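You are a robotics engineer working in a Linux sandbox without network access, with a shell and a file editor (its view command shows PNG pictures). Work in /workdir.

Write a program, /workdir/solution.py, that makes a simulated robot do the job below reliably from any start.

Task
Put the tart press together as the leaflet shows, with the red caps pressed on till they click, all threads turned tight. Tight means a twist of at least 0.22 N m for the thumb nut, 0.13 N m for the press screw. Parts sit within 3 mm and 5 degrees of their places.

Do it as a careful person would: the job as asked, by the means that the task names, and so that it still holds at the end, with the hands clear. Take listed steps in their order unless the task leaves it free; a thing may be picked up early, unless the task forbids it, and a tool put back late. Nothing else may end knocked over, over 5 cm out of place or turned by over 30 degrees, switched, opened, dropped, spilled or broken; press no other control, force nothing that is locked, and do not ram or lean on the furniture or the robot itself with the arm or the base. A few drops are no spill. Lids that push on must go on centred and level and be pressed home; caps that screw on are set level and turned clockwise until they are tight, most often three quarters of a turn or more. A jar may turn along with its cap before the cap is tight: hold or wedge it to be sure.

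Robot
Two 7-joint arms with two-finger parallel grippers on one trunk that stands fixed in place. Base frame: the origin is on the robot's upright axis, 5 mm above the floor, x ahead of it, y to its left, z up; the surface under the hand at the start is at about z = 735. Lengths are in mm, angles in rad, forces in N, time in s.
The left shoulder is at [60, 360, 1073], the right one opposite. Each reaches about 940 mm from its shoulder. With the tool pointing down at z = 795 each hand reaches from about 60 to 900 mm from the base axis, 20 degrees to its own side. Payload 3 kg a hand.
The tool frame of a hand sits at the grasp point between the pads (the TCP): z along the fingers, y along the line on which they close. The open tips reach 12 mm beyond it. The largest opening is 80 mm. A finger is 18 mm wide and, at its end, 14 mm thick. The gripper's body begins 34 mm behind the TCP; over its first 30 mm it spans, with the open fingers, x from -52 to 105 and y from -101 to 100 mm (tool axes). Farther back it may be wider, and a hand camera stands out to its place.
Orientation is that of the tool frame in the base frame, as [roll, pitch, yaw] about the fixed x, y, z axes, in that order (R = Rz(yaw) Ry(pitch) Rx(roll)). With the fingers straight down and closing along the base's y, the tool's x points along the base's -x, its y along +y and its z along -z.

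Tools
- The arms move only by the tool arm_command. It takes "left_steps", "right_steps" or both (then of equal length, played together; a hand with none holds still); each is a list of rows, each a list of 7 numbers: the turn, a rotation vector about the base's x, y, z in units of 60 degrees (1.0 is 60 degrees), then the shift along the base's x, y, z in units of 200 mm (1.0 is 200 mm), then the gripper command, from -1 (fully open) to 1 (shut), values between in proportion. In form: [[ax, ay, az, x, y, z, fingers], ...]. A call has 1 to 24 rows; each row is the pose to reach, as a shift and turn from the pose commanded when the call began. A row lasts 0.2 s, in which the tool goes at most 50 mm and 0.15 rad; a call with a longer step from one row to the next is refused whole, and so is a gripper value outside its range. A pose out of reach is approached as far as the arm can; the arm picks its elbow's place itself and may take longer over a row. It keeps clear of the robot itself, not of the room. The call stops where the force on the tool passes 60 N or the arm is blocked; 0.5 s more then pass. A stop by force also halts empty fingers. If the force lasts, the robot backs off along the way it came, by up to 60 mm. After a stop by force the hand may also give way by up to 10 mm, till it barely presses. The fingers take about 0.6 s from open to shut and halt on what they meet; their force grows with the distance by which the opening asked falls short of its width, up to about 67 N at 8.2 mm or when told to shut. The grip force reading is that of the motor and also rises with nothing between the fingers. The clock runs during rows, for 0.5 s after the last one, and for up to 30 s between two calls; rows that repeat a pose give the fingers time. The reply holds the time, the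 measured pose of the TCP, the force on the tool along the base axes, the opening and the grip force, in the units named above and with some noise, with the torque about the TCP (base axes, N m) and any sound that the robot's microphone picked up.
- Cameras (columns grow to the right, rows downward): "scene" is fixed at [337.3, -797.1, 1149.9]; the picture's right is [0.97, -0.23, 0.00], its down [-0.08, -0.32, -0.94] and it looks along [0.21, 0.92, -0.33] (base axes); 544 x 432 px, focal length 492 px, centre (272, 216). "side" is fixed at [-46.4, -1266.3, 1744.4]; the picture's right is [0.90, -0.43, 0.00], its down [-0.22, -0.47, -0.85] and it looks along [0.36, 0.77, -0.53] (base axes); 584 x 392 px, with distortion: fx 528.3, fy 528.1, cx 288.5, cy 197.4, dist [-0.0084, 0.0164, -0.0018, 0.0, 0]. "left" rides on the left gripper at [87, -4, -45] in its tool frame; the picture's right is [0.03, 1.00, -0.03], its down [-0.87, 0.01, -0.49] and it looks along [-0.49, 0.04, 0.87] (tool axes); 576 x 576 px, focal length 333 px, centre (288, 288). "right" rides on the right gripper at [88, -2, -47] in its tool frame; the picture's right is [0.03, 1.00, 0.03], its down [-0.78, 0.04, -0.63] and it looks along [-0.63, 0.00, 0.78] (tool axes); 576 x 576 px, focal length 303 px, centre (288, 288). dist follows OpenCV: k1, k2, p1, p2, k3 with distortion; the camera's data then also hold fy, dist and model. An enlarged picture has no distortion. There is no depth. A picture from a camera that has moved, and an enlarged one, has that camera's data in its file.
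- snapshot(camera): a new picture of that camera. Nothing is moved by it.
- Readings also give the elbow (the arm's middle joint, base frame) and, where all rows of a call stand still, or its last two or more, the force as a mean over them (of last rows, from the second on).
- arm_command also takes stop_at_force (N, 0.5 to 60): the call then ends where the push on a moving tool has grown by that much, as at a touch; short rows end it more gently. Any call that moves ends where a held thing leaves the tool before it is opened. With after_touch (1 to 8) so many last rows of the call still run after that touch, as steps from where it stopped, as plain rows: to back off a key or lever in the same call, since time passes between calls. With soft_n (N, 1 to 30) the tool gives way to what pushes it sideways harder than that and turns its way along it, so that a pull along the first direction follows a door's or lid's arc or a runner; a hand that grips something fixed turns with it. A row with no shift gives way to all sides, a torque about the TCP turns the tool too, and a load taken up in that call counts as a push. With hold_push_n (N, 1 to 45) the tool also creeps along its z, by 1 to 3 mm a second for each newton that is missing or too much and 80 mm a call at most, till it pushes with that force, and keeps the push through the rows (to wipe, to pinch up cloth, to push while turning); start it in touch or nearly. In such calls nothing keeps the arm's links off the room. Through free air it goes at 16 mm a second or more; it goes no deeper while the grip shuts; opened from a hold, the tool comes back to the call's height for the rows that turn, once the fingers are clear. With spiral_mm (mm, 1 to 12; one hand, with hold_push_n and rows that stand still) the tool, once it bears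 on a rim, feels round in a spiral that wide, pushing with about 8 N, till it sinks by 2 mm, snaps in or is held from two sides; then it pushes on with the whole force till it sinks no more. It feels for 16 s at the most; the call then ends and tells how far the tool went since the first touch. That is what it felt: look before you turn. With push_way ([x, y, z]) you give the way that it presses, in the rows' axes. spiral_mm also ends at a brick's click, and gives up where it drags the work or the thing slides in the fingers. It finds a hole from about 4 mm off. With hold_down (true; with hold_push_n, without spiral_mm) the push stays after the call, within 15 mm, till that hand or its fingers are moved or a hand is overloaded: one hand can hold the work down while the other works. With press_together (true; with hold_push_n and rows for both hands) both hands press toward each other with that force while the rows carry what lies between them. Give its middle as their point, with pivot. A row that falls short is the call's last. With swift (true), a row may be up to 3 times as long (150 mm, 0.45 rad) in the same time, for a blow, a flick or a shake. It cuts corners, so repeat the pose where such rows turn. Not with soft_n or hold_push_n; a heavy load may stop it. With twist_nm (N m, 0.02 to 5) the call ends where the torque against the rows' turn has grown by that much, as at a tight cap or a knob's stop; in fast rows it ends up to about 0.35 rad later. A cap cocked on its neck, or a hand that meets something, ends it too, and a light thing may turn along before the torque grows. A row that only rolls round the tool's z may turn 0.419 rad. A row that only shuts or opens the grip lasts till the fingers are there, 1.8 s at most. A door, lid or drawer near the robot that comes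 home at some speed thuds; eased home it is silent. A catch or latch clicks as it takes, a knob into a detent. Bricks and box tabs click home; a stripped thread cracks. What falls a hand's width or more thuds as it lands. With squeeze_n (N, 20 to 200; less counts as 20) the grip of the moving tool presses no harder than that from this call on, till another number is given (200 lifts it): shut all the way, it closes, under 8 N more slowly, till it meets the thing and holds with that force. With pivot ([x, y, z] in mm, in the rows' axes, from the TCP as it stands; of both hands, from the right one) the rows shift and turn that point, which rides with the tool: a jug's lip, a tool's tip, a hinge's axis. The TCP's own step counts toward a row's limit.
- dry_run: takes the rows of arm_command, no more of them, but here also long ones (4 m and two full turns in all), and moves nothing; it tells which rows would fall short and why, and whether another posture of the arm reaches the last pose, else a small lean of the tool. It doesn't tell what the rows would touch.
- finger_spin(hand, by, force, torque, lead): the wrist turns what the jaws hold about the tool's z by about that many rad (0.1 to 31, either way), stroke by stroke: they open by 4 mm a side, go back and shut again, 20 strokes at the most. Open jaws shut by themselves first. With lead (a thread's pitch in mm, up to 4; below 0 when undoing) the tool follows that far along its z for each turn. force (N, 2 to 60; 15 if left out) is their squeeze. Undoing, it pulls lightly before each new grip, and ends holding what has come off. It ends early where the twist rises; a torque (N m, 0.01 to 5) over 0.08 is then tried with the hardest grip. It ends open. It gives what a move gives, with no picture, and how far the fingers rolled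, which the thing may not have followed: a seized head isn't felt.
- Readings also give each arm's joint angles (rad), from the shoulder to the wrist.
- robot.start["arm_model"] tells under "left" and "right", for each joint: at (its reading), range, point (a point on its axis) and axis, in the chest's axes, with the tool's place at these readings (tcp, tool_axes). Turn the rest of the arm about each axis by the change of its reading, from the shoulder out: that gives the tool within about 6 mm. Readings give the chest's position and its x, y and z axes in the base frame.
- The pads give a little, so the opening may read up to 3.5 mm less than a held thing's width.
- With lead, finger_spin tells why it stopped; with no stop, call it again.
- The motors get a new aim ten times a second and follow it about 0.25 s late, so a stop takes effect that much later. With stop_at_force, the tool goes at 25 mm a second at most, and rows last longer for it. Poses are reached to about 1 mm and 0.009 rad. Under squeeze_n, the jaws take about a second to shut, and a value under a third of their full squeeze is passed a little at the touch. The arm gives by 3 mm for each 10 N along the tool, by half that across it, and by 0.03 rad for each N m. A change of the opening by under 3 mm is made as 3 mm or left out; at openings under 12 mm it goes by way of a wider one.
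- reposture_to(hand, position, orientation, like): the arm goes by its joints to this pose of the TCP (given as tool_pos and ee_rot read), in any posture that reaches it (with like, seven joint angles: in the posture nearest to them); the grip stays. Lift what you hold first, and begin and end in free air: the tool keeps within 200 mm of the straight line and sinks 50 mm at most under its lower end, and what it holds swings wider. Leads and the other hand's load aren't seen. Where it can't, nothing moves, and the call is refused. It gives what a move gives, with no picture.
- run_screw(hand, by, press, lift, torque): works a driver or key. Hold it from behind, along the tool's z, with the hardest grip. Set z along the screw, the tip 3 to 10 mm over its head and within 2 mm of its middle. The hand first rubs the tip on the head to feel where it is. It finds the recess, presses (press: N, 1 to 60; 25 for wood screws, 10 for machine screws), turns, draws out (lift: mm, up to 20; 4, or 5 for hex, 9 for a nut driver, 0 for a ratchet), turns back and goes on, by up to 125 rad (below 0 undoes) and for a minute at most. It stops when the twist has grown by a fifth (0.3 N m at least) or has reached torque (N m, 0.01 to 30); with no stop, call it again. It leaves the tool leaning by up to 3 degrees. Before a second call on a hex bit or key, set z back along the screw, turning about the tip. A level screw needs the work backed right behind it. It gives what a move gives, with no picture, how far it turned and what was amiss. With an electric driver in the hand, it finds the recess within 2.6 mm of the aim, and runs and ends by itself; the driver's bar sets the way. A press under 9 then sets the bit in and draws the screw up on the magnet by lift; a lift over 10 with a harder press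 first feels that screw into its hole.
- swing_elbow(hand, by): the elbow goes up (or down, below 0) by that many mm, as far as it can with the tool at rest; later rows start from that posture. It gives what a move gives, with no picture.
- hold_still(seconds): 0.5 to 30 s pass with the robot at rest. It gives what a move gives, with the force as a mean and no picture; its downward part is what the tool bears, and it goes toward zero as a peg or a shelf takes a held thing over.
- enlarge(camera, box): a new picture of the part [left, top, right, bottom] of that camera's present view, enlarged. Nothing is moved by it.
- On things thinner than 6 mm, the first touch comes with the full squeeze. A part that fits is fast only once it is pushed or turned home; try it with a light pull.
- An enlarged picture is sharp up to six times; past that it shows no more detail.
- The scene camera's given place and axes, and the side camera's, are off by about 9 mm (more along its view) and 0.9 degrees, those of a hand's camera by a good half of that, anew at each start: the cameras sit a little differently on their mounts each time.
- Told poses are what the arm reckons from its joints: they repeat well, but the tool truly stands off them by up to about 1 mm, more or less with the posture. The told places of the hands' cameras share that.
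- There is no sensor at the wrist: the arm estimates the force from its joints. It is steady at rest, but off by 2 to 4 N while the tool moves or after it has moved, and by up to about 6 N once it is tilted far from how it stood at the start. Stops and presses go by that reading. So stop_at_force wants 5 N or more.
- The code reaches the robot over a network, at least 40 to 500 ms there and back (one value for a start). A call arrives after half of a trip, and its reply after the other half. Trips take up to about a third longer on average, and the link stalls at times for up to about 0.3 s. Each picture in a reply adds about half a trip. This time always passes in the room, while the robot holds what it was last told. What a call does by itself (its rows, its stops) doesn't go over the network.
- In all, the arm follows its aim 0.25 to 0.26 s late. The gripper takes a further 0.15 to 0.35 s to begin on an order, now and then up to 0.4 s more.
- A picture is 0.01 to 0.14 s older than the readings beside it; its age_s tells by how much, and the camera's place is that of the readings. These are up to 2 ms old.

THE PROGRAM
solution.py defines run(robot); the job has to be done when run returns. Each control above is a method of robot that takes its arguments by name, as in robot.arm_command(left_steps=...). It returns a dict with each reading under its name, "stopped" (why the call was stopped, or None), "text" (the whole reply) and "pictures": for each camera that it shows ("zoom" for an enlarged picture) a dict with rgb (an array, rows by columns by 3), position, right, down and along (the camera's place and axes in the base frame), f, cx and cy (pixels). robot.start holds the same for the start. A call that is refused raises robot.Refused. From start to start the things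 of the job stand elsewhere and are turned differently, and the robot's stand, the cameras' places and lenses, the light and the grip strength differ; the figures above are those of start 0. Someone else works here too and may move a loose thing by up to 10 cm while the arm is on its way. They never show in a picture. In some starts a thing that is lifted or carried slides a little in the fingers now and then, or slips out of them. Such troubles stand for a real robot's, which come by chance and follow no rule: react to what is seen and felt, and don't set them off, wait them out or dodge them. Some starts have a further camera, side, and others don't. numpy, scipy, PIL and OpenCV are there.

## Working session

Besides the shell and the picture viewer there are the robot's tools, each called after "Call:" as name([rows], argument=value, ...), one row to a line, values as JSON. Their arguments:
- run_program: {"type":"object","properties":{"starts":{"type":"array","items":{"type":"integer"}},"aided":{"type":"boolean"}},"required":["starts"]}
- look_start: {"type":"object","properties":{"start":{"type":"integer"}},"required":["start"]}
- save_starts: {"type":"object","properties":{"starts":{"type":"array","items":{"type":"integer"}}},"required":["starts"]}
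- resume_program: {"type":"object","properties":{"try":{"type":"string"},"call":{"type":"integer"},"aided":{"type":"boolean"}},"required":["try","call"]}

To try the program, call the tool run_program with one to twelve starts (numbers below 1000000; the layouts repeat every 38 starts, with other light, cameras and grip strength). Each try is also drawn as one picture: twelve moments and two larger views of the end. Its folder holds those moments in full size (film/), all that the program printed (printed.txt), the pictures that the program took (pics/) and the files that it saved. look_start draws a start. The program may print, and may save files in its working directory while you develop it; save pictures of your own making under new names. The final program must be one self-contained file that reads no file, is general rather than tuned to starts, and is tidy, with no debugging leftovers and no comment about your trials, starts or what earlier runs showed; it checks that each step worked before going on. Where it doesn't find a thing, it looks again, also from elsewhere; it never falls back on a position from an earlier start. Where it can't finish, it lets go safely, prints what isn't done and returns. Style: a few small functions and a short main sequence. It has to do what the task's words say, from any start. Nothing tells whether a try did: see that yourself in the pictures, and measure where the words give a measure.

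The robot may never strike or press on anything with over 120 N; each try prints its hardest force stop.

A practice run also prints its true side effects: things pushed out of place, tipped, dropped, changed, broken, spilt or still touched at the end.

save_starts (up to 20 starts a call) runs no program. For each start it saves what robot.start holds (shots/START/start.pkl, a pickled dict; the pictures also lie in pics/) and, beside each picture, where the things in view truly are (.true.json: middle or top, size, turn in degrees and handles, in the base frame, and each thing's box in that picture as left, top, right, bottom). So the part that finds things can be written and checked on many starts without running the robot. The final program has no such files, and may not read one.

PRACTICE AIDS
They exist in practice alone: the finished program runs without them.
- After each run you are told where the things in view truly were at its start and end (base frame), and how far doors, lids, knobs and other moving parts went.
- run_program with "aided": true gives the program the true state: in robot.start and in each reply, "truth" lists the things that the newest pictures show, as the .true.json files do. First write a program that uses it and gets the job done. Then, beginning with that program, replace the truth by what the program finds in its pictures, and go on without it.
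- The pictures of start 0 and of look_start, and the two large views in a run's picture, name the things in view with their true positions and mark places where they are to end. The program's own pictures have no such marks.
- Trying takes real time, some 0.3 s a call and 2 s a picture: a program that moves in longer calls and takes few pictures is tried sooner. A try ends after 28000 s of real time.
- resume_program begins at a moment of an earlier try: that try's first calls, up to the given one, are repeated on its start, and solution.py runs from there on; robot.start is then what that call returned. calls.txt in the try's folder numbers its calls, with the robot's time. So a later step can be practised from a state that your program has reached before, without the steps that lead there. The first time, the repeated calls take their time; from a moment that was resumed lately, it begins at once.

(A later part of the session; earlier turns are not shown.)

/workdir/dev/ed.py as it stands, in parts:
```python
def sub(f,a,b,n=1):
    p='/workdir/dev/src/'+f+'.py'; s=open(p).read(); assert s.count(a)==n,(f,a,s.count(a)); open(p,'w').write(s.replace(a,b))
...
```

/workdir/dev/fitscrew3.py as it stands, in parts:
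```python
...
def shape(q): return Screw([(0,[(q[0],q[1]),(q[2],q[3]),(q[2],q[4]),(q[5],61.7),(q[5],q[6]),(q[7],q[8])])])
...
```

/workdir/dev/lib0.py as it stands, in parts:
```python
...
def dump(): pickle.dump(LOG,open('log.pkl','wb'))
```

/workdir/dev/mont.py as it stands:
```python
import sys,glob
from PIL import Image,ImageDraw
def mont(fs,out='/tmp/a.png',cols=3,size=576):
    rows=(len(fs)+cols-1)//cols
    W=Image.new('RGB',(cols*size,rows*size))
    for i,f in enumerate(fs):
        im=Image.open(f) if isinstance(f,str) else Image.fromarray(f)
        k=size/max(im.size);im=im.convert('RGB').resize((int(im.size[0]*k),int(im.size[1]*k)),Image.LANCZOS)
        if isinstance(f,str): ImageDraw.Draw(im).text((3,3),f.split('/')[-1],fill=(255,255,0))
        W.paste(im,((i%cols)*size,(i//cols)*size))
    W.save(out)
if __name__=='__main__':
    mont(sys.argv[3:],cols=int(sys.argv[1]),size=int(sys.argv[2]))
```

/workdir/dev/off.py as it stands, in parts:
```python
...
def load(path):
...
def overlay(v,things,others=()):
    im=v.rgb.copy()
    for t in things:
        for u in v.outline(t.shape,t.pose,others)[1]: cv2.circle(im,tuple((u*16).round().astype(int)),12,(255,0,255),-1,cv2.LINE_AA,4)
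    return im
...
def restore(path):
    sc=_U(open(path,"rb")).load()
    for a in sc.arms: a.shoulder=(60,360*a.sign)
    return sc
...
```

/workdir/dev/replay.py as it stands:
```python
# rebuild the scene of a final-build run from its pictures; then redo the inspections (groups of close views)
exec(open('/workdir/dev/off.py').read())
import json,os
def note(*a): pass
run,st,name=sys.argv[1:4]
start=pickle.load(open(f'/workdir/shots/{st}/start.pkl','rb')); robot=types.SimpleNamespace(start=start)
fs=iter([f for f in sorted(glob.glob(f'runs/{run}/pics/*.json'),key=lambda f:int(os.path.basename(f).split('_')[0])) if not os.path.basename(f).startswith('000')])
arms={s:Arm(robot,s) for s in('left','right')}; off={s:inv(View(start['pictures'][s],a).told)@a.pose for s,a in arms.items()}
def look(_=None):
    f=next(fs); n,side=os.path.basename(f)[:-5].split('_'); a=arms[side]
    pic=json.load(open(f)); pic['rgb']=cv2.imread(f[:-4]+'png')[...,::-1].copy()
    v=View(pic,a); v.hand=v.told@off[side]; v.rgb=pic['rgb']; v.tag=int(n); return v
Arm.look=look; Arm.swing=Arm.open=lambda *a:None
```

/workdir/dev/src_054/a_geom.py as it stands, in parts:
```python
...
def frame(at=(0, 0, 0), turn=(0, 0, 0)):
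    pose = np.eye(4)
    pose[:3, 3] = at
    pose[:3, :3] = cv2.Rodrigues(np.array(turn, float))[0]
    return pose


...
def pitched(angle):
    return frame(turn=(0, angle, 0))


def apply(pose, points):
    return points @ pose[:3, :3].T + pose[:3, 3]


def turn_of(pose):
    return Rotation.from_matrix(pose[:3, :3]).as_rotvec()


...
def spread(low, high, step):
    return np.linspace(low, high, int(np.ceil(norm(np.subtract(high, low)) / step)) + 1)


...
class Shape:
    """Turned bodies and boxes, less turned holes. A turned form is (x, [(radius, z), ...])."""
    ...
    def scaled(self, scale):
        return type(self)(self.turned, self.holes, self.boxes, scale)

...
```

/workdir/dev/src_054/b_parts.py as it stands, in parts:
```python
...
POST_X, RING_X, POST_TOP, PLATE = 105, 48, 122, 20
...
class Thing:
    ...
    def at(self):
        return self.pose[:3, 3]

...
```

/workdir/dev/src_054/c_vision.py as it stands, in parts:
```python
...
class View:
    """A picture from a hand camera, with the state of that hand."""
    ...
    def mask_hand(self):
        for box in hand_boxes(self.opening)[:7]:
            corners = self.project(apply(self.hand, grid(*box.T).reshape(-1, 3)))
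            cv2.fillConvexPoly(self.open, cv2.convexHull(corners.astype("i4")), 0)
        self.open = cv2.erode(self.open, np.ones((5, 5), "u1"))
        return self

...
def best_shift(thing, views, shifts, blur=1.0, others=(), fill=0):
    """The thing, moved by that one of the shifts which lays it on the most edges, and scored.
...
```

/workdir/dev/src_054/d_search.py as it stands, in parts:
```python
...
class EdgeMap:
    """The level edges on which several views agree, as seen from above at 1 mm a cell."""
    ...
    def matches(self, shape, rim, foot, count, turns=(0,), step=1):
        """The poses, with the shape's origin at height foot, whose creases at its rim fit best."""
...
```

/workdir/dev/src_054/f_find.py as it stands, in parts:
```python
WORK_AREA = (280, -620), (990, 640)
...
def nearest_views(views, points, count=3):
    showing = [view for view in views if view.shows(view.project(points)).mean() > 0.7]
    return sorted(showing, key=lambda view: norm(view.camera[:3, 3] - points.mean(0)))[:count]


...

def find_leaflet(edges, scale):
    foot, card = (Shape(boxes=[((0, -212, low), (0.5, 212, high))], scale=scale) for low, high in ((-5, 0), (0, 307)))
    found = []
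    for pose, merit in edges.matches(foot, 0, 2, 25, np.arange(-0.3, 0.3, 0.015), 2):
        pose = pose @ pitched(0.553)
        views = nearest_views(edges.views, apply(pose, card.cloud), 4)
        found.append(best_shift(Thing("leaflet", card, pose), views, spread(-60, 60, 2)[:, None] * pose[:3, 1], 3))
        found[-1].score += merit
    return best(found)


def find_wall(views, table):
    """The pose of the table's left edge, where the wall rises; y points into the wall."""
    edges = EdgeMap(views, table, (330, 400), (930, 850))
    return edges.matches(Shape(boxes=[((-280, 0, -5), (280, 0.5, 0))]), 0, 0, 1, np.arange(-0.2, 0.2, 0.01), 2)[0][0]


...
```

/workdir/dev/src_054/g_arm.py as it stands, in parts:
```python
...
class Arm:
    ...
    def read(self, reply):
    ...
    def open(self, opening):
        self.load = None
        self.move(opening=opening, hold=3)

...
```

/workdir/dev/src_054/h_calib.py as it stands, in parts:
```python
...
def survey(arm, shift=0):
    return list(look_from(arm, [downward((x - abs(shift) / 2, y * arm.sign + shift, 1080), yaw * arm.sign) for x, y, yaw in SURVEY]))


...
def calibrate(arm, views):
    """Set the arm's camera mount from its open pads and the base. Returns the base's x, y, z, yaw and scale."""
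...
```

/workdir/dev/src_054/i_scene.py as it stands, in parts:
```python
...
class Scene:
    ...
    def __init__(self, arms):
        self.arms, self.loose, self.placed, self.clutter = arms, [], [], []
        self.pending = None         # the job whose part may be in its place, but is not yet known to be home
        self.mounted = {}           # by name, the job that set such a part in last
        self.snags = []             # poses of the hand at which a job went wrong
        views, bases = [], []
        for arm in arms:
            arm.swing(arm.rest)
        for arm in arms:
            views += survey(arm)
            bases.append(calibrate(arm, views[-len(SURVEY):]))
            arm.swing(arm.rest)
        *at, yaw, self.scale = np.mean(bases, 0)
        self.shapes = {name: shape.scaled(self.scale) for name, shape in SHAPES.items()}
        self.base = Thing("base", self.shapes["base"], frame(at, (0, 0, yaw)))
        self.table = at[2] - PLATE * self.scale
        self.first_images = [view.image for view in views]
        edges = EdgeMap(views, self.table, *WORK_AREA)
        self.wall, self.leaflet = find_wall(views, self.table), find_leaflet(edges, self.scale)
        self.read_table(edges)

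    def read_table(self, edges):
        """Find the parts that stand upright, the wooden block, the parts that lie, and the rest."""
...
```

```bash
cd /workdir; mkdir -p /tmp/sv; cat > dev/t20.py <<'E'
# t20.py RUN... : cache the first survey (views with mounts, table, scale, base) of dev or final runs in /tmp/sv
exec(open('/workdir/dev/off.py').read())
import json,os
def note(*a): pass
class Done(Exception): pass
def survey_views(run):
    """-> views, base pose, scale"""
    st=run.split('start')[1]
    if os.path.exists(f'runs/{run}/log.pkl'):
        L=pickle.load(open(f'runs/{run}/log.pkl','rb'))[:17]; sc=restore(sorted(glob.glob(f'runs/{run}/s[0-9]*.pkl'),key=lambda p:int(p.split('/s')[-1][:-4]))[0]); V=[]
        for l in L[:7]+L[10:]:
            a=types.SimpleNamespace(side=l['side'],mount=[x.mount for x in sc.arms if x.side==l['side']][0],pose=np.eye(4),opening=l['w']); a.pose[:3,:3]=l['R']; a.pose[:3,3]=l['p']
            l['rgb']=cv2.imdecode(l['rgb'],1); v=View(l,a); v.rgb=l['rgb']; V.append(v.mask_hand())
        return V,sc.base.pose,sc.scale
    start=pickle.load(open(f'/workdir/shots/{st}/start.pkl','rb')); robot=types.SimpleNamespace(start=start)
    fs=iter([f for f in sorted(glob.glob(f'runs/{run}/pics/*.json'),key=lambda f:int(os.path.basename(f).split('_')[0])) if not os.path.basename(f).startswith('000')])
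    arms={s:Arm(robot,s) for s in('left','right')}; off={s:inv(View(start['pictures'][s],a).told)@a.pose for s,a in arms.items()}
    def look(_=None):
        f=next(fs); n,side=os.path.basename(f)[:-5].split('_'); a=arms[side]
        pic=json.load(open(f)); pic['rgb']=cv2.imread(f[:-4]+'png')[...,::-1].copy()
        v=View(pic,a); v.hand=v.told@off[side]; v.rgb=pic['rgb']; v.tag=int(n); return v
    Arm.look=look; Arm.swing=Arm.open=lambda *a:None
    V=[];path=f'/tmp/sv/{run}.pkl'
    if os.path.exists(path):
        mounts,n=pickle.load(open(path,'rb'))
        for a,m in zip(arms.values(),mounts): a.mount=m
        V=[look().mask_hand() for _ in range(17)]; V=V[:7]+V[10:]
    else:
        B=[]
        for a in arms.values(): V+=survey(a); B.append(calibrate(a,V[-7:]))
        n=np.mean(B,0); pickle.dump(([a.mount for a in arms.values()],n),open(path,'wb'))
    return V,frame(n[:3],(0,0,n[3])),n[4]
def all_runs():
    seen={}
    for d in sorted(glob.glob('runs/0[345]*_start*')):
        if d>='runs/035' and d[5:8] not in('037','038','042','045','051','054') and len(glob.glob(d+'/pics/*.png'))>24: seen[d.split('start')[1]]=d[5:]
    return [seen[k] for k in sorted(seen,key=lambda k:(int(k)%38,int(k)))]
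E
cat > dev/t16.py <<'E'
exec(open('/workdir/dev/t20.py').read())
for run in all_runs()[int(sys.argv[1])::2]:
    V,base,scale=survey_views(run); table=base[2,3]-PLATE*scale
    edges=EdgeMap(V,table,*WORK_AREA); _best=best; got=[]
    best=lambda f:(got.extend(f),_best(f))[1]
    lf=find_leaflet(edges,scale); best=_best; w=find_wall(V,table)
    far=[g for g in got if g.at[0]>base[0,3]+100]; t=_best(far); o=[g for g in far if abs((inv(t.pose)@g.pose)[0,3])>8 or abs((inv(t.pose)@g.pose)[1,3])>25]; near=[g for g in got if g.at[0]<=base[0,3]+100]
    print(run,'base',base[:2,3].round(),'leaf',t.at[:2].round(),f'{t.score:.2f} n={len(far)} | other far',*((_best(o).at[:2].round(),f'{_best(o).score:.2f}') if o else ''),'| near',f'{_best(near).score:.2f}' if near else '','| wall',w[:2,3].round(),f'{turn_of(w)[2]:.2f}',flush=True)
E
sleep 100; ls shots | wc -l; (OMP_NUM_THREADS=1 python3 dev/t16.py 0 > /tmp/o0.txt 2>&1 &) ; OMP_NUM_THREADS=1 timeout 460 python3 dev/t16.py 1 > /tmp/o1.txt 2>&1; paste -d'\n' /tmp/o0.txt /tmp/o1.txt
```

```text
48
041_start0 base [591.  24.] leaf [856.  26.] 1.09 n=19 | other far [846.  32.] 0.77 | near 0.54 | wall [632. 580.] 0.03
043_start1 base [561.  19.] leaf [818.  42.] 1.00 n=10 | other far [722.  64.] 0.61 | near 0.55 | wall [654. 578.] 0.05
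044_start2 base [610.  38.] leaf [853.  50.] 1.09 n=11 | other far [864. -30.] 0.81 | near 0.72 | wall [654. 598.] 0.10
043_start3 base [614.  42.] leaf [875.  64.] 0.94 n=11 | other far [878.  28.] 0.84 | near 0.74 | wall [640. 600.] 0.10
035_start4 base [575. 192.] leaf [808. 194.] 0.90 n=17 | other far [794. 210.] 0.62 | near 0.64 | wall [668. 748.] 0.05
047_start42 base [574. 192.] leaf [807. 196.] 0.90 n=21 | other far [811. 136.] 0.69 | near 0.61 | wall [672. 750.] 0.05
043_start5 base [623.  13.] leaf [883. -24.] 0.78 n=5 | other far [878.  36.] 0.66 | near 0.72 | wall [658. 570.] 0.07
044_start6 base [620. -12.] leaf [883.  22.] 0.91 n=9 | other far [885. -32.] 0.80 | near 0.65 | wall [650. 542.] 0.02
035_start7 base [602.  -7.] leaf [860. -24.] 0.87 n=4 | other far [750. -57.] 0.48 | near 0.60 | wall [658. 546.] 0.01
047_start45 base [602.  -7.] leaf [859. -22.] 0.90 n=2 | other far | near 0.59 | wall [606. 546.] 0.01
036_start8 base [575. -48.] leaf [806. -44.] 1.10 n=12 | other far [732. -51.] 0.60 | near 0.55 | wall [606. 504.] -0.10
047_start46 base [576. -48.] leaf [808. -88.] 1.01 n=11 | other far [808. -42.] 0.92 | near 0.58 | wall [652. 502.] -0.10
035_start9 base [613. -18.] leaf [880. -10.] 1.02 n=3 | other far | near 0.73 | wall [622. 536.] 0.03
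047_start47 base [612. -18.] leaf [878.  -8.] 1.09 n=5 | other far [880. -90.] 0.76 | near 0.64 | wall [626. 538.] 0.04
044_start10 base [589.  39.] leaf [858.  38.] 1.24 n=14 | other far [844.  40.] 0.86 | near 0.62 | wall [604. 594.] 0.05
039_start11 base [657. 116.] leaf [906. 100.] 1.26 n=5 | other far | near 0.80 | wall [652. 670.] -0.05
047_start49 base [656. 116.] leaf [906. 102.] 1.18 n=5 | other far | near 0.78 | wall [650. 670.] -0.05
036_start12 base [580. -55.] leaf [835. -94.] 0.93 n=14 | other far [838. -58.] 0.85 | near 0.59 | wall [652. 494.] -0.09
048_start50 base [580. -55.] leaf [838. -56.] 0.85 n=11 | other far [835. -94.] 0.79 | near 0.59 | wall [606. 498.] -0.09
039_start13 base [568. -18.] leaf [828. -38.] 1.12 n=15 | other far [ 820. -124.] 0.81 | near 0.66 | wall [654. 530.] -0.09
046_start51 base [568. -18.] leaf [826. -44.] 1.17 n=20 | other far [835.  44.] 0.88 | near 0.59 | wall [654. 530.] -0.09
044_start14 base [597.  16.] leaf [844.  14.] 0.99 n=15 | other far [833. -74.] 0.77 | near 0.62 | wall [654. 566.] -0.11
046_start52 base [597.  16.] leaf [843.  14.] 0.94 n=17 | other far [832. -74.] 0.78 | near 0.68 | wall [660. 566.] -0.11
039_start15 base [554.  14.] leaf [817.  40.] 1.00 n=13 | other far [825. -60.] 0.77 | near 0.57 | wall [652. 574.] 0.07
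046_start53 base [554.  13.] leaf [816.  40.] 0.91 n=11 | other far [824. -60.] 0.73 | near 0.60 | wall [650. 574.] 0.07
039_start16 base [582.  65.] leaf [842.  46.] 0.92 n=12 | other far [838.  98.] 0.77 | near 0.64 | wall [658. 628.] 0.09
046_start54 base [583.  65.] leaf [842.  46.] 1.00 n=14 | other far [838. 102.] 0.84 | near 0.59 | wall [664. 628.] 0.09
040_start17 base [591.  77.] leaf [840.  88.] 0.93 n=23 | other far [749. 104.] 0.67 | near 0.58 | wall [654. 628.] -0.06
048_start55 base [590.  77.] leaf [839.  88.] 1.05 n=25 | other far [830.  18.] 0.76 | near  | wall [652. 628.] -0.06
040_start18 base [580. -35.] leaf [829. -86.] 0.91 n=24 | other far [ 826. -118.] 0.87 | near 0.55 | wall [652. 516.] -0.07
048_start56 base [579. -35.] leaf [829. -80.] 0.83 n=24 | other far [ 826. -114.] 0.81 | near 0.58 | wall [608. 518.] -0.07
040_start19 base [590.  51.] leaf [854.  82.] 1.21 n=19 | other far [858.   2.] 0.80 | near 0.61 | wall [608. 608.] 0.06
048_start57 base [590.  52.] leaf [855.  82.] 1.04 n=15 | other far [859.   2.] 0.70 | near 0.59 | wall [642. 610.] 0.06
040_start20 base [623.  84.] leaf [874.  48.] 0.99 n=5 | other far | near 0.84 | wall [664. 638.] -0.11
049_start58 base [624.  85.] leaf [875.  48.] 1.00 n=8 | other far [882. 146.] 0.72 | near 0.79 | wall [654. 638.] -0.11
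040_start21 base [615. -21.] leaf [852. -68.] 1.00 n=1 | other far | near 0.84 | wall [650. 530.] -0.05
049_start59 base [615. -21.] leaf [853. -66.] 0.91 n=5 | other far [ 744. -114.] 0.50 | near 0.73 | wall [632. 532.] -0.05
041_start22 base [614.  -4.] leaf [876. -24.] 0.92 n=6 | other far [873. -90.] 0.67 | near 0.68 | wall [634. 550.] -0.03
049_start60 base [614.  -4.] leaf [876. -24.] 0.87 n=6 | other far [879.  62.] 0.65 | near 0.70 | wall [652. 548.] -0.04
036_start23 base [561. -17.] leaf [826. -18.] 0.99 n=16 | other far [704.  14.] 0.64 | near 0.57 | wall [652. 536.] 0.00
048_start61 base [561. -17.] leaf [826. -18.] 0.99 n=13 | other far [704.  16.] 0.60 | near 0.61 | wall [652. 538.] 0.00
043_start24 base [589.  -6.] leaf [831. -24.] 0.84 n=7 | other far [844.  62.] 0.63 | near 0.63 | wall [660. 544.] -0.11
049_start62 base [589.  -7.] leaf [831. -24.] 0.89 n=12 | other far [821. -96.] 0.70 | near 0.62 | wall [646. 544.] -0.11
041_start25 base [606.  61.] leaf [860.  84.] 1.03 n=9 | other far | near 0.78 | wall [652. 624.] 0.12
049_start63 base [607.  60.] leaf [860.  82.] 1.18 n=12 | other far [849. 174.] 0.76 | near 0.80 | wall [660. 624.] 0.12
043_start26 base [683.  -4.] leaf [935. -10.] 1.01 n=2 | other far | near 0.94 | wall [654. 556.] -0.10
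044_start27 base [601.  83.] leaf [855.  74.] 1.07 n=15 | other far [850. 134.] 0.92 | near 0.78 | wall [654. 644.] 0.09
046_start65 base [600.  83.] leaf [855.  74.] 0.88 n=12 | other far [858.  42.] 0.70 | near 0.61 | wall [642. 644.] 0.09
050_start28 base [619.  21.] leaf [884.  46.] 1.16 n=8 | other far | near 0.78 | wall [652. 580.] 0.10
055_start104 base [619.  22.] leaf [884.  48.] 0.90 n=8 | other far [794.  -8.] 0.58 | near 0.70 | wall [652. 582.] 0.10
050_start29 base [547. -18.] leaf [804. -34.] 0.88 n=2 | other far | near 0.66 | wall [650. 538.] 0.00
055_start105 base [547. -18.] leaf [804. -34.] 0.94 n=2 | other far | near 0.60 | wall [608. 536.] 0.00
050_start30 base [612. 107.] leaf [878. 100.] 0.99 n=4 | other far [874.  28.] 0.73 | near 0.65 | wall [682. 658.] -0.03
055_start106 base [613. 108.] leaf [878. 102.] 1.00 n=9 | other far [799. 128.] 0.58 | near 0.70 | wall [650. 662.] -0.03
050_start31 base [622.  19.] leaf [881.  26.] 1.03 n=10 | other far [878.  54.] 0.89 | near 0.81 | wall [650. 576.] 0.08
055_start107 base [622.  19.] leaf [881.  26.] 0.95 n=9 | other far [878.  54.] 0.79 | near 0.77 | wall [666. 578.] 0.08
052_start32 base [643.  18.] leaf [900.  34.] 0.98 n=4 | other far [903.  -2.] 0.95 | near 0.87 | wall [636. 572.] 0.06
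052_start70 base [644.  18.] leaf [903.  -4.] 1.00 n=2 | other far | near 0.84 | wall [604. 570.] 0.06
055_start108 base [644.  18.] leaf [902.  -2.] 1.08 n=7 | other far [900.  36.] 0.92 | near 0.78 | wall [606. 570.] 0.06
053_start33 base [575.  84.] leaf [812.  92.] 1.12 n=10 | other far [734. 102.] 0.69 | near 0.52 | wall [650. 642.] 0.06
056_start109 base [574.  85.] leaf [812.  92.] 1.14 n=14 | other far [794. 100.] 0.84 | near 0.52 | wall [650. 644.] 0.06
053_start34 base [572. 202.] leaf [800. 136.] 1.16 n=12 | other far [797.  62.] 0.74 | near 0.60 | wall [650. 752.] -0.06
056_start110 base [571. 201.] leaf [799. 138.] 1.19 n=13 | other far [802. 222.] 0.77 | near 0.57 | wall [654. 750.] -0.06
053_start35 base [581. 120.] leaf [818. 162.] 0.90 n=11 | other far [811.  78.] 0.75 | near 0.59 | wall [650. 668.] -0.08
056_start111 base [581. 120.] leaf [818. 164.] 0.94 n=9 | other far [812.  78.] 0.73 | near 0.58 | wall [666. 668.] -0.08
053_start36 base [629. -57.] leaf [891. -78.] 0.92 n=10 | other far [802. -54.] 0.64 | near 0.81 | wall [662. 496.] -0.05

053_start37 base [614.  52.] leaf [860. 150.] 0.97 n=9 | other far [869.  56.] 0.84 | near 0.75 | wall [642. 612.] 0.10
```

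```bash
cd /workdir && tail -2 /tmp/o0.txt; python3 - <<'E'
exec(open('dev/ed.py').read())
sub('f_find','''def find_leaflet(edges, scale):
''','''def find_leaflet(views, table, beyond, scale):
    """The leaflet, which leans back somewhere beyond that x."""
    edges = EdgeMap(views, table, (beyond, -620), (1050, 640))
''',1)
sub('f_find','''        views = nearest_views(edges.views, apply(pose, card.cloud), 4)
        found.append(best_shift(Thing("leaflet", card, pose), views, spread''','''        near = nearest_views(views, apply(pose, card.cloud), 4)
        found.append(best_shift(Thing("leaflet", card, pose), near, spread''',1)
sub('i_scene','''        edges = EdgeMap(views, self.table, *WORK_AREA)
        self.wall, self.leaflet = find_wall(views, self.table), find_leaflet(edges, self.scale)
        self.read_table(edges)''','''        self.wall = find_wall(views, self.table)
        self.leaflet = find_leaflet(views, self.table, round(at[0]) + 150, self.scale)
        self.read_table(EdgeMap(views, self.table, *WORK_AREA))''',1)
E
sed -n 20,30p dev/src/i_scene.py; grep -n "def best_shift" -A22 dev/src/c_vision.py
cat > dev/t16.py <<'E'
exec(open('/workdir/dev/t20.py').read())
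tiles=[]
for run in '047_start46 036_start12 055_start108 053_start37 043_start5 048_start56 056_start112 044_start27'.split():
    V,base,scale=survey_views(run); table=base[2,3]-PLATE*scale
    lf=find_leaflet(V,table,round(base[0,3])+150,scale); print(run,lf.at,lf.score,scale)
    tiles.append(np.vstack([overlay(V[i],[lf])[300:] for i in (5,12)]))
cv2.imwrite('/tmp/a.png',cv2.resize(np.vstack([np.hstack(tiles[:4]),np.hstack(tiles[4:])])[...,::-1],None,fx=.85,fy=.85))
E
OMP_NUM_THREADS=1 timeout 500 python3 dev/t16.py
```

```text
056_start111 base [581. 120.] leaf [818. 164.] 0.94 n=9 | other far [812.  78.] 0.73 | near 0.58 | wall [666. 668.] -0.08
056_start112 base [630. -56.] leaf [895. -64.] 0.80 n=9 | other far [ 889. -160.] 0.67 | near 0.90 | wall [636. 498.] -0.05
        self.base = Thing("base", self.shapes["base"], frame(at, (0, 0, yaw)))
        self.table = at[2] - PLATE * self.scale
        self.first_images = [view.image for view in views]
        self.wall = find_wall(views, self.table)
        self.leaflet = find_leaflet(views, self.table, round(at[0]) + 150, self.scale)
        self.read_table(EdgeMap(views, self.table, *WORK_AREA))

    def read_table(self, edges):
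        """Find the parts that stand upright, the wooden block, the parts that lie, and the rest."""
        taken = self.taken([self.base], 3)
        self.loose = pick_out([part for name in list(KINDS)[:-1] for part in self.standing(edges, name)
123:def best_shift(thing, views, shifts, blur=1.0, others=(), fill=0):
124-    """The thing, moved by that one of the shifts which lays it on the most edges, and scored.
125-
126-    fill is the weight for covering pixels that are unlike their surroundings.
127-    """
128-    merit, count = np.zeros(len(shifts)), 0
129-    for view in views:
130-        points, _, normals = view.outline(thing.shape, thing.pose, others)
131-        if len(points):
132-            points = apply(thing.pose, points)
133-            across = normals * max(blur / view.pixel_size(points), 1)
134-            merit += view.agreement(view.project(points + shifts[:, None]), across).sum(1)
135-            merit += fill * len(points) * sample(view.striking, view.project(thing.cloud[::5] + shifts[:, None])).mean(1)
136-            count += len(points)
137-    return Thing(thing.name, thing.shape, frame(shifts[merit.argmax()]) @ thing.pose, merit.max() / max(count, 30))
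138-
139-
140-def refine(thing, views, doubt, reaches=(3, 2, 1, 0.6), others=(), axes=np.eye(4)):
141-    """The thing as the views show it, scored; doubt is how far it may shift and turn in those axes."""
142-    middle = frame(thing.middle, turn_of(axes))
143-
144-    def moved(numbers):
145-        return middle @ frame(numbers[:3], numbers[3:]) @ inv(middle) @ thing.pose
047_start46 [808.   -88.   740.54] 1.0058750113837478 0.9546676449106162
036_start12 [ 998.   -546.    750.31] 0.9400832145772082 0.9267331968725415
055_start108 [902.24  -1.99 744.84] 1.079217335517876 0.9380341268538894
053_start37 [860.36 150.02 738.98] 0.9725140190414873 0.959682342059956
043_start5 [882.45 -24.1  734.11] 0.7622607957785297 0.9246894737680804
048_start56 [1005.25 -519.86  735.48] 0.9229347842528408 0.938359059250282
056_start112 [894.84 -64.03 749.09] 0.7975705086368404 0.9830026915751813
044_start27 [855.02  73.91 734.87] 1.0824907786000673 0.9376555119299562
```

View /tmp/a.png

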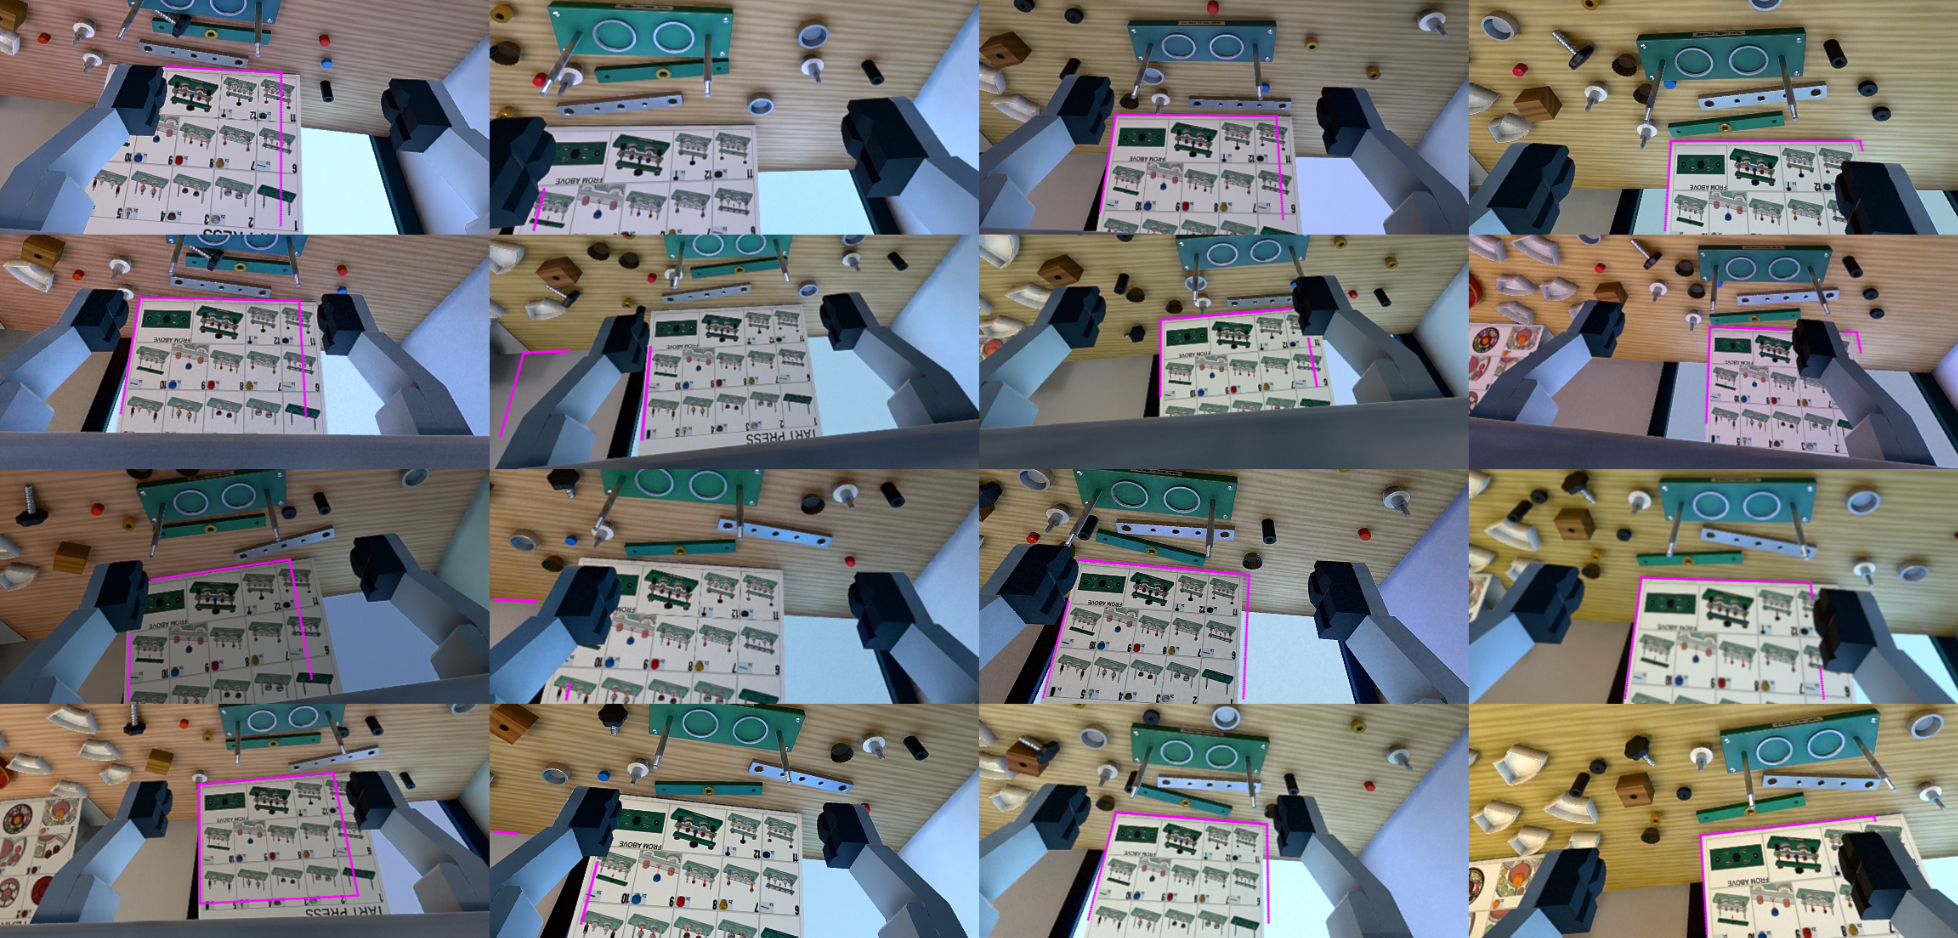

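```bash
cd /workdir && python3 - <<'E'
exec(open('dev/ed.py').read())
s=open('dev/src/f_find.py').read()
a,b=s.index('def find_leaflet'),s.index('def find_wall')
s=s[:a]+'''def find_leaflet(views, table, base):
    """The leaflet, which leans back behind the base: first its foot, then its sides."""
    edges = EdgeMap(views, table, *np.rint(base.at[:2]) + [(150, -450), (350, 450)])
    foot, card = (Shape(boxes=[((0, -212, low), (0.5, 212, high))]) for low, high in ((-5, 0), (0, 307)))
    cards, found = [card.scaled(size) for size in spread(0.85, 1.2, 0.01)], []
    for pose, merit in edges.matches(foot, 0, 2, 8, np.arange(-0.3, 0.3, 0.015), 2):
        pose = pose @ pitched(0.553)
        near, shifts = nearest_views(views, apply(pose, card.cloud), 4), spread(-80, 80, 2)[:, None] * pose[:3, 1]
        found.append(best(best_shift(Thing("leaflet", shape, pose), near, shifts, 3) for shape in cards))
        found[-1].score += merit
    return best(found)


'''+s[b:]
open('dev/src/f_find.py','w').write(s)
sub('i_scene','''        self.wall = find_wall(views, self.table)
        self.leaflet = find_leaflet(views, self.table, round(at[0]) + 150, self.scale)
''','''        self.wall, self.leaflet = find_wall(views, self.table), find_leaflet(views, self.table, self.base)
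''',1)
E
grep -n "^class Shape" -A62 dev/src/a_geom.py
cat > dev/t16.py <<'E'
exec(open('/workdir/dev/t20.py').read())
tiles=[]
for run in '047_start46 036_start12 055_start108 053_start37 043_start5 048_start56 056_start112 044_start27'.split():
    V,base,scale=survey_views(run); table=base[2,3]-PLATE*scale; t0=time.time()
    lf=find_leaflet(V,table,Thing('base',None,base)); print(run,lf.at,lf.score,lf.shape.radius,scale,time.time()-t0,flush=True)
    tiles.append(np.vstack([overlay(V[i],[lf])[300:] for i in (5,12)]))
cv2.imwrite('/tmp/a.png',cv2.resize(np.vstack([np.hstack(tiles[:4]),np.hstack(tiles[4:])])[...,::-1],None,fx=.85,fy=.85))
E
OMP_NUM_THREADS=1 timeout 550 python3 dev/t16.py
```

```text
93:class Shape:
94-    """Turned bodies and boxes, less turned holes. A turned form is (x, [(radius, z), ...])."""
95-    rolls = (0,)        # turns about its upright axis that are worth a try in a fit
96-
97-    def __init__(self, turned=(), holes=(), boxes=(), scale=1.0):
98-        self.turned = [(x * scale, np.array(form) * scale) for x, form in turned]
99-        self.holes = [(x * scale, np.array(form) * scale) for x, form in holes]
100-        self.boxes = [np.array(box) * scale for box in boxes]
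101-        self.creases = [circle(x, radius, z, int(20 + 2 * radius))
102-                        for x, form in self.turned + self.holes for radius, z in form]
103-        for box in self.boxes:
104-            corners = grid(*box.T).reshape(-1, 3)
105-            self.creases += [line(a, b, norm(b - a) ** 0.5 / 5) for a, b in product(corners, repeat=2)
106-                             if (a != b).sum() == 1 and (a <= b).all()]
107-        skin = [circle(x, radius, z, int(6 + 2 * radius))[0] for x, form in self.turned
108-                for a, b in zip(form, [*form[1:], (0, form[-1, 1])]) for radius, z in spread(a, b, 5)]
109-        skin += [grid(*(spread(a, b, 6) for a, b in box.T)).reshape(-1, 3) for box in self.boxes]
110-        self.cloud = np.vstack(skin)
111-        self.height = self.cloud[:, 2].max()
112-        self.radius = self.cloud[:, 1].max()
113-
114-    def scaled(self, scale):
115-        return type(self)(self.turned, self.holes, self.boxes, scale)
116-
117-    def contains(self, points):
118-        def depth(x, form):
119-            radius = np.interp(points[..., 2], form[:, 1], form[:, 0], -1, -1)
120-            return radius - np.hypot(points[..., 0] - x, points[..., 1])
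121-
122-        inside = np.zeros(points.shape[:-1], bool)
123-        for body in self.turned:
124-            inside |= depth(*body) > 0.1
125-        for low, high in self.boxes:
126-            inside |= ((points > low) & (points < high)).all(-1)
127-        for hole in self.holes:
128-            inside &= depth(*hole) < -0.1
129-        return inside
130-
131-    def hides(self, points, eye):
132-        """Which of the points this shape hides from the eye."""
133-        steps = np.geomspace(0.4, 150, 40)[:, None]
134-        return self.contains(points[:, None] + unit(eye - points)[:, None] * steps).any(1)
135-
136-    def lines(self, eye):
137-        """Points and tangents of the creases and outlines."""
138-        found = list(self.creases)
139-        for x, form in self.turned:
140-            away, bearing = np.hypot(eye[0] - x, eye[1]), np.arctan2(eye[1], eye[0] - x)
141-            for (r0, z0), (r1, z1) in zip(form, form[1:]):
142-                graze = r0 + (eye[2] - z0) * (r1 - r0) / max(z1 - z0, 1e-6)
143-                if z1 - z0 > 4 and abs(graze) < away:
144-                    for angle in bearing + np.arccos(graze / away) * np.array([-1, 1]):
145-                        cos, sin = np.cos(angle), np.sin(angle)
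146-                        found.append(line((x + r0 * cos, r0 * sin, z0), (x + r1 * cos, r1 * sin, z1)))
147-        return [np.vstack(column) for column in zip(*found)]
148-
149-
150-class Bar(Shape):
151-    rolls = (0, -0.03, 0.03)
152-
153-    def upset(self):
154-        """The shapes that the bar has on its edge and, if a boss makes that different, on its back."""
155-        x, y, z = self.boxes[0][1]
047_start46 [808.   -66.   740.54] 1.1823512783452912 224.72 0.9546676449106162 12.025900840759277
036_start12 [836.36 -75.02 750.31] 1.154654544254841 214.12 0.9267331968725415 11.750797986984253
055_start108 [900.84  16.03 744.84] 1.3730811226236124 218.36 0.9380341268538894 10.520493030548096
053_start37 [861.08 144.05 738.98] 1.0787288084857822 197.16 0.959682342059956 7.972751617431641
043_start5 [880.2    3.04 734.11] 1.0813528457509194 228.96 0.9246894737680804 11.634580373764038
048_start56 [831.15 -51.01 735.48] 1.074869177990191 226.84 0.938359059250282 11.83167028427124
056_start112 [894.45 -72.01 749.09] 1.0175145908490122 201.39999999999998 0.9830026915751813 11.187178611755371
044_start27 [852.28 102.97 734.87] 1.3174201717763059 228.96 0.9376555119299562 11.03495192527771
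```

View /tmp/a.png

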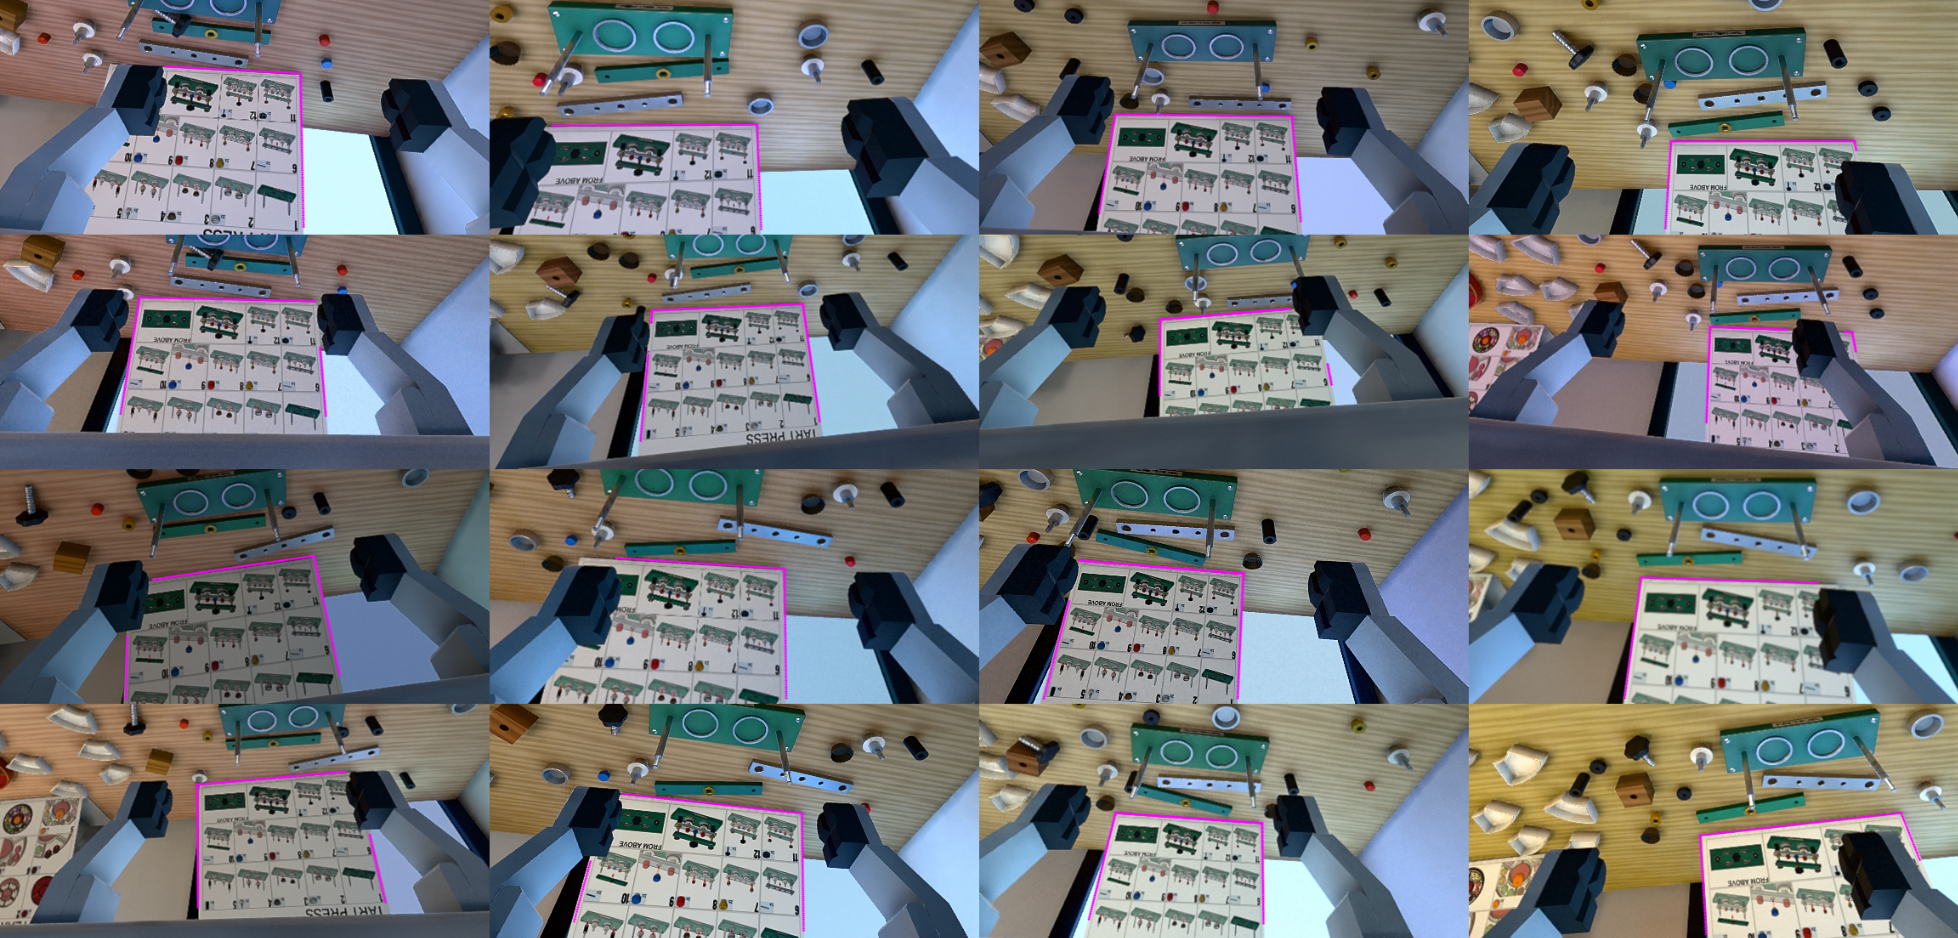

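```bash
cd /workdir; cat dev/tplan.py; sed -n 60,112p dev/off.py
```

```text
exec(open('/workdir/dev/off.py').read())
def note(*a): pass
for a in sys.argv[1:]:
    sc=scene_of(int(a)) if a.isdigit() else restore(a); t0=time.time()
    out=[f'{a}:']
    for name in KINDS:
        for k in range(8):
            if not sc.free_seats(name): break
            try: j=next_job(sc,name)
            except Trouble as e: j=None
            if j is None or k==7:
                out.append(f'{name}:NONE'); part=[p for p in sc.loose if p.name==name][0]; j=Job('mount',0,None,part,0,None,sc.base.pose,None)
            if j.action=='mount':
                x=min(sc.free_seats(name),key=lambda x:norm((sc.seat(name,x)-j.leave)[:2,3]))
                if j.cost>7.5: out.append(f'{name}:c{j.cost:.0f}')
                sc.loose.remove(j.part); sc.placed.append(Thing(name,sc.shapes[name],inv(sc.base.pose)@sc.seat(name,x)))
            else:
                g=inv(j.part.pose)@j.take
                out.append(f"{j.part.name[:3]}{'' if j.part.name==name else '!'}:{j.action}{norm((j.leave-j.take)[:3,3]):.0f}("+(f'{g[0,3]:.0f},' if j.part.shape.boxes else '')+f"{np.arccos(-j.take[2,2].clip(-1,1)):.1f},c{j.cost:.0f})")
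                j.part.pose=j.place
    print(' '.join(out),f'{time.time()-t0:.0f}s',flush=True)
    if os.path.exists(path):
        sc=restore(path); sc.shapes={n:s.scaled(sc.scale) for n,s in SHAPES.items()}
        for p in sc.loose: p.shape=sc.shapes[p.name]
        return sc
    views,pose,scale,truth=survey_of(st)
    robot=types.SimpleNamespace(start=pickle.load(open(f'/workdir/shots/{st}/start.pkl','rb')))
    self=Scene.__new__(Scene); self.arms=[Arm(robot,s) for s in('left','right')]
    for a in self.arms: a.robot=None; a.pose=a.aim=a.rest
    self.loose,self.placed,self.scale,self.snags,self.pending=[],[],scale,[],None
    self.shapes = {name: shape.scaled(self.scale) for name, shape in SHAPES.items()}
    self.base = Thing("base", self.shapes["base"], pose); self.table = pose[2,3] - PLATE * self.scale
    edges = EdgeMap(views, self.table, *WORK_AREA)
    self.wall, self.leaflet = find_wall(views, self.table), find_leaflet(edges, self.scale)
    self.read_table(edges)
    _P(open(path,'wb')).dump(self)
    return self
def topview(sc,extra=(),k=0.5):
    im=np.full((int(800*k),int(1300*k),3),255,'u1')
    def px(p): return np.c_[(680-p[:,1])*k,(1050-p[:,0])*k].astype(int)
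    for u in px(clouds(sc.clutter)): cv2.circle(im,tuple(u),1,(255,150,0),-1)
    for t,c in [(sc.leaflet,(200,200,200))]+[(t,(0,150,0)) for t in sc.press]+[(t,(0,0,255)) for t in sc.loose]+[(t,(255,0,0)) for t in extra]:
        for u in px(t.cloud): cv2.circle(im,tuple(u),1,c,-1)
    for t in sc.loose: cv2.putText(im,t.name[:3],tuple(px(t.at[None])[0]+(6,-6)),0,0.35,(0,0,0))
    cv2.line(im,*map(tuple,px(apply(sc.wall,np.array([[-400,0,0],[400,0,0.]])))),(0,0,0))
    return im
def why(sc,arm,pose,width,but=None):
    boxes=hand_boxes(width+SLACK); out=[]; balls=arm.links.balls(arm.links.solve([pose])[0])[0]
    for t in [sc.leaflet,*sc.press,*sc.loose,*sc.clutter]:
        if t is but or not len(t.cloud): continue
        near=apply(inv(pose),t.cloud)[:,None]
        g=np.maximum(boxes[:,0]-near,near-boxes[:,1]); g=(norm(np.maximum(g,0),axis=2)+np.minimum(g.max(2),0)).min(0)
        if cdist(balls,t.cloud).min()<66: out.append(f'{t.name}/ball{cdist(balls,t.cloud).min(1).argmin()}:{cdist(balls,t.cloud).min()-62:.0f}')
        out+=[f"{t.name}/{'pad f2 f3 pad f2 f3 palm body back cam boom wrist'.split()[k]}:{g[k]:.0f}" for k in np.where(g<4)[0]]
    return f'strain {arm.links.solve([pose,rise(120)@pose])[1]} '+' '.join(out)

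def built_to(sc,upto):
    for name in list(KINDS)[:list(KINDS).index(upto)]:
        sc.loose=[p for p in sc.loose if p.name!=name]
        for x in sc.free_seats(name): sc.placed.append(Thing(name,sc.shapes[name],inv(sc.base.pose)@sc.seat(name,x)))
    return sc
def ortho(V,level,low=(280,-620),high=(990,640),k=1.0):
    cells=grid(np.arange(high[0],low[0],-1/k),np.arange(high[1],low[1],-1/k),[level])[:,:,0].astype('f4'); bw=np.zeros(cells.shape[:2]); im=np.zeros(cells.shape,'u1')
    for v in V:
        px=v.project(cells); w=sample(v.open,px)/norm(cells-v.camera[:3,3],axis=2); m=w>bw; bw[m]=w[m]; im[m]=sample(v.rgb,px)[m]
    return im
def mark(im,things,high=(990,640),k=1.0,col=(255,0,255)):
    for t in things:
        u=((np.array(high)-t.cloud[:,:2])*k)[:,::-1].astype('i4'); cv2.polylines(im,[cv2.convexHull(u)],True,col,1)
        cv2.putText(im,f'{t.name[:3]}{np.degrees(np.arccos(t.pose[2,2].clip(-1,1))):.0f} {t.score:.2f}',(int(u[:,0].min()),int(u[:,1].min())-3),0,0.42,(255,255,255),1,cv2.LINE_AA)
    return im
def second(st,run='034'):
    A=load(f'runs/{run}_start{st}/log.pkl')[0]; k=[int(l.split()[0]) for l in open(f'runs/{run}_start{st}/notes.txt') if '== keep' in l][1]
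    return A[:7]+A[10:17],[v.mask_hand() for v in A if v.tag>k][:14],[v.mask_hand() for v in A if v.tag>k][14:]
```

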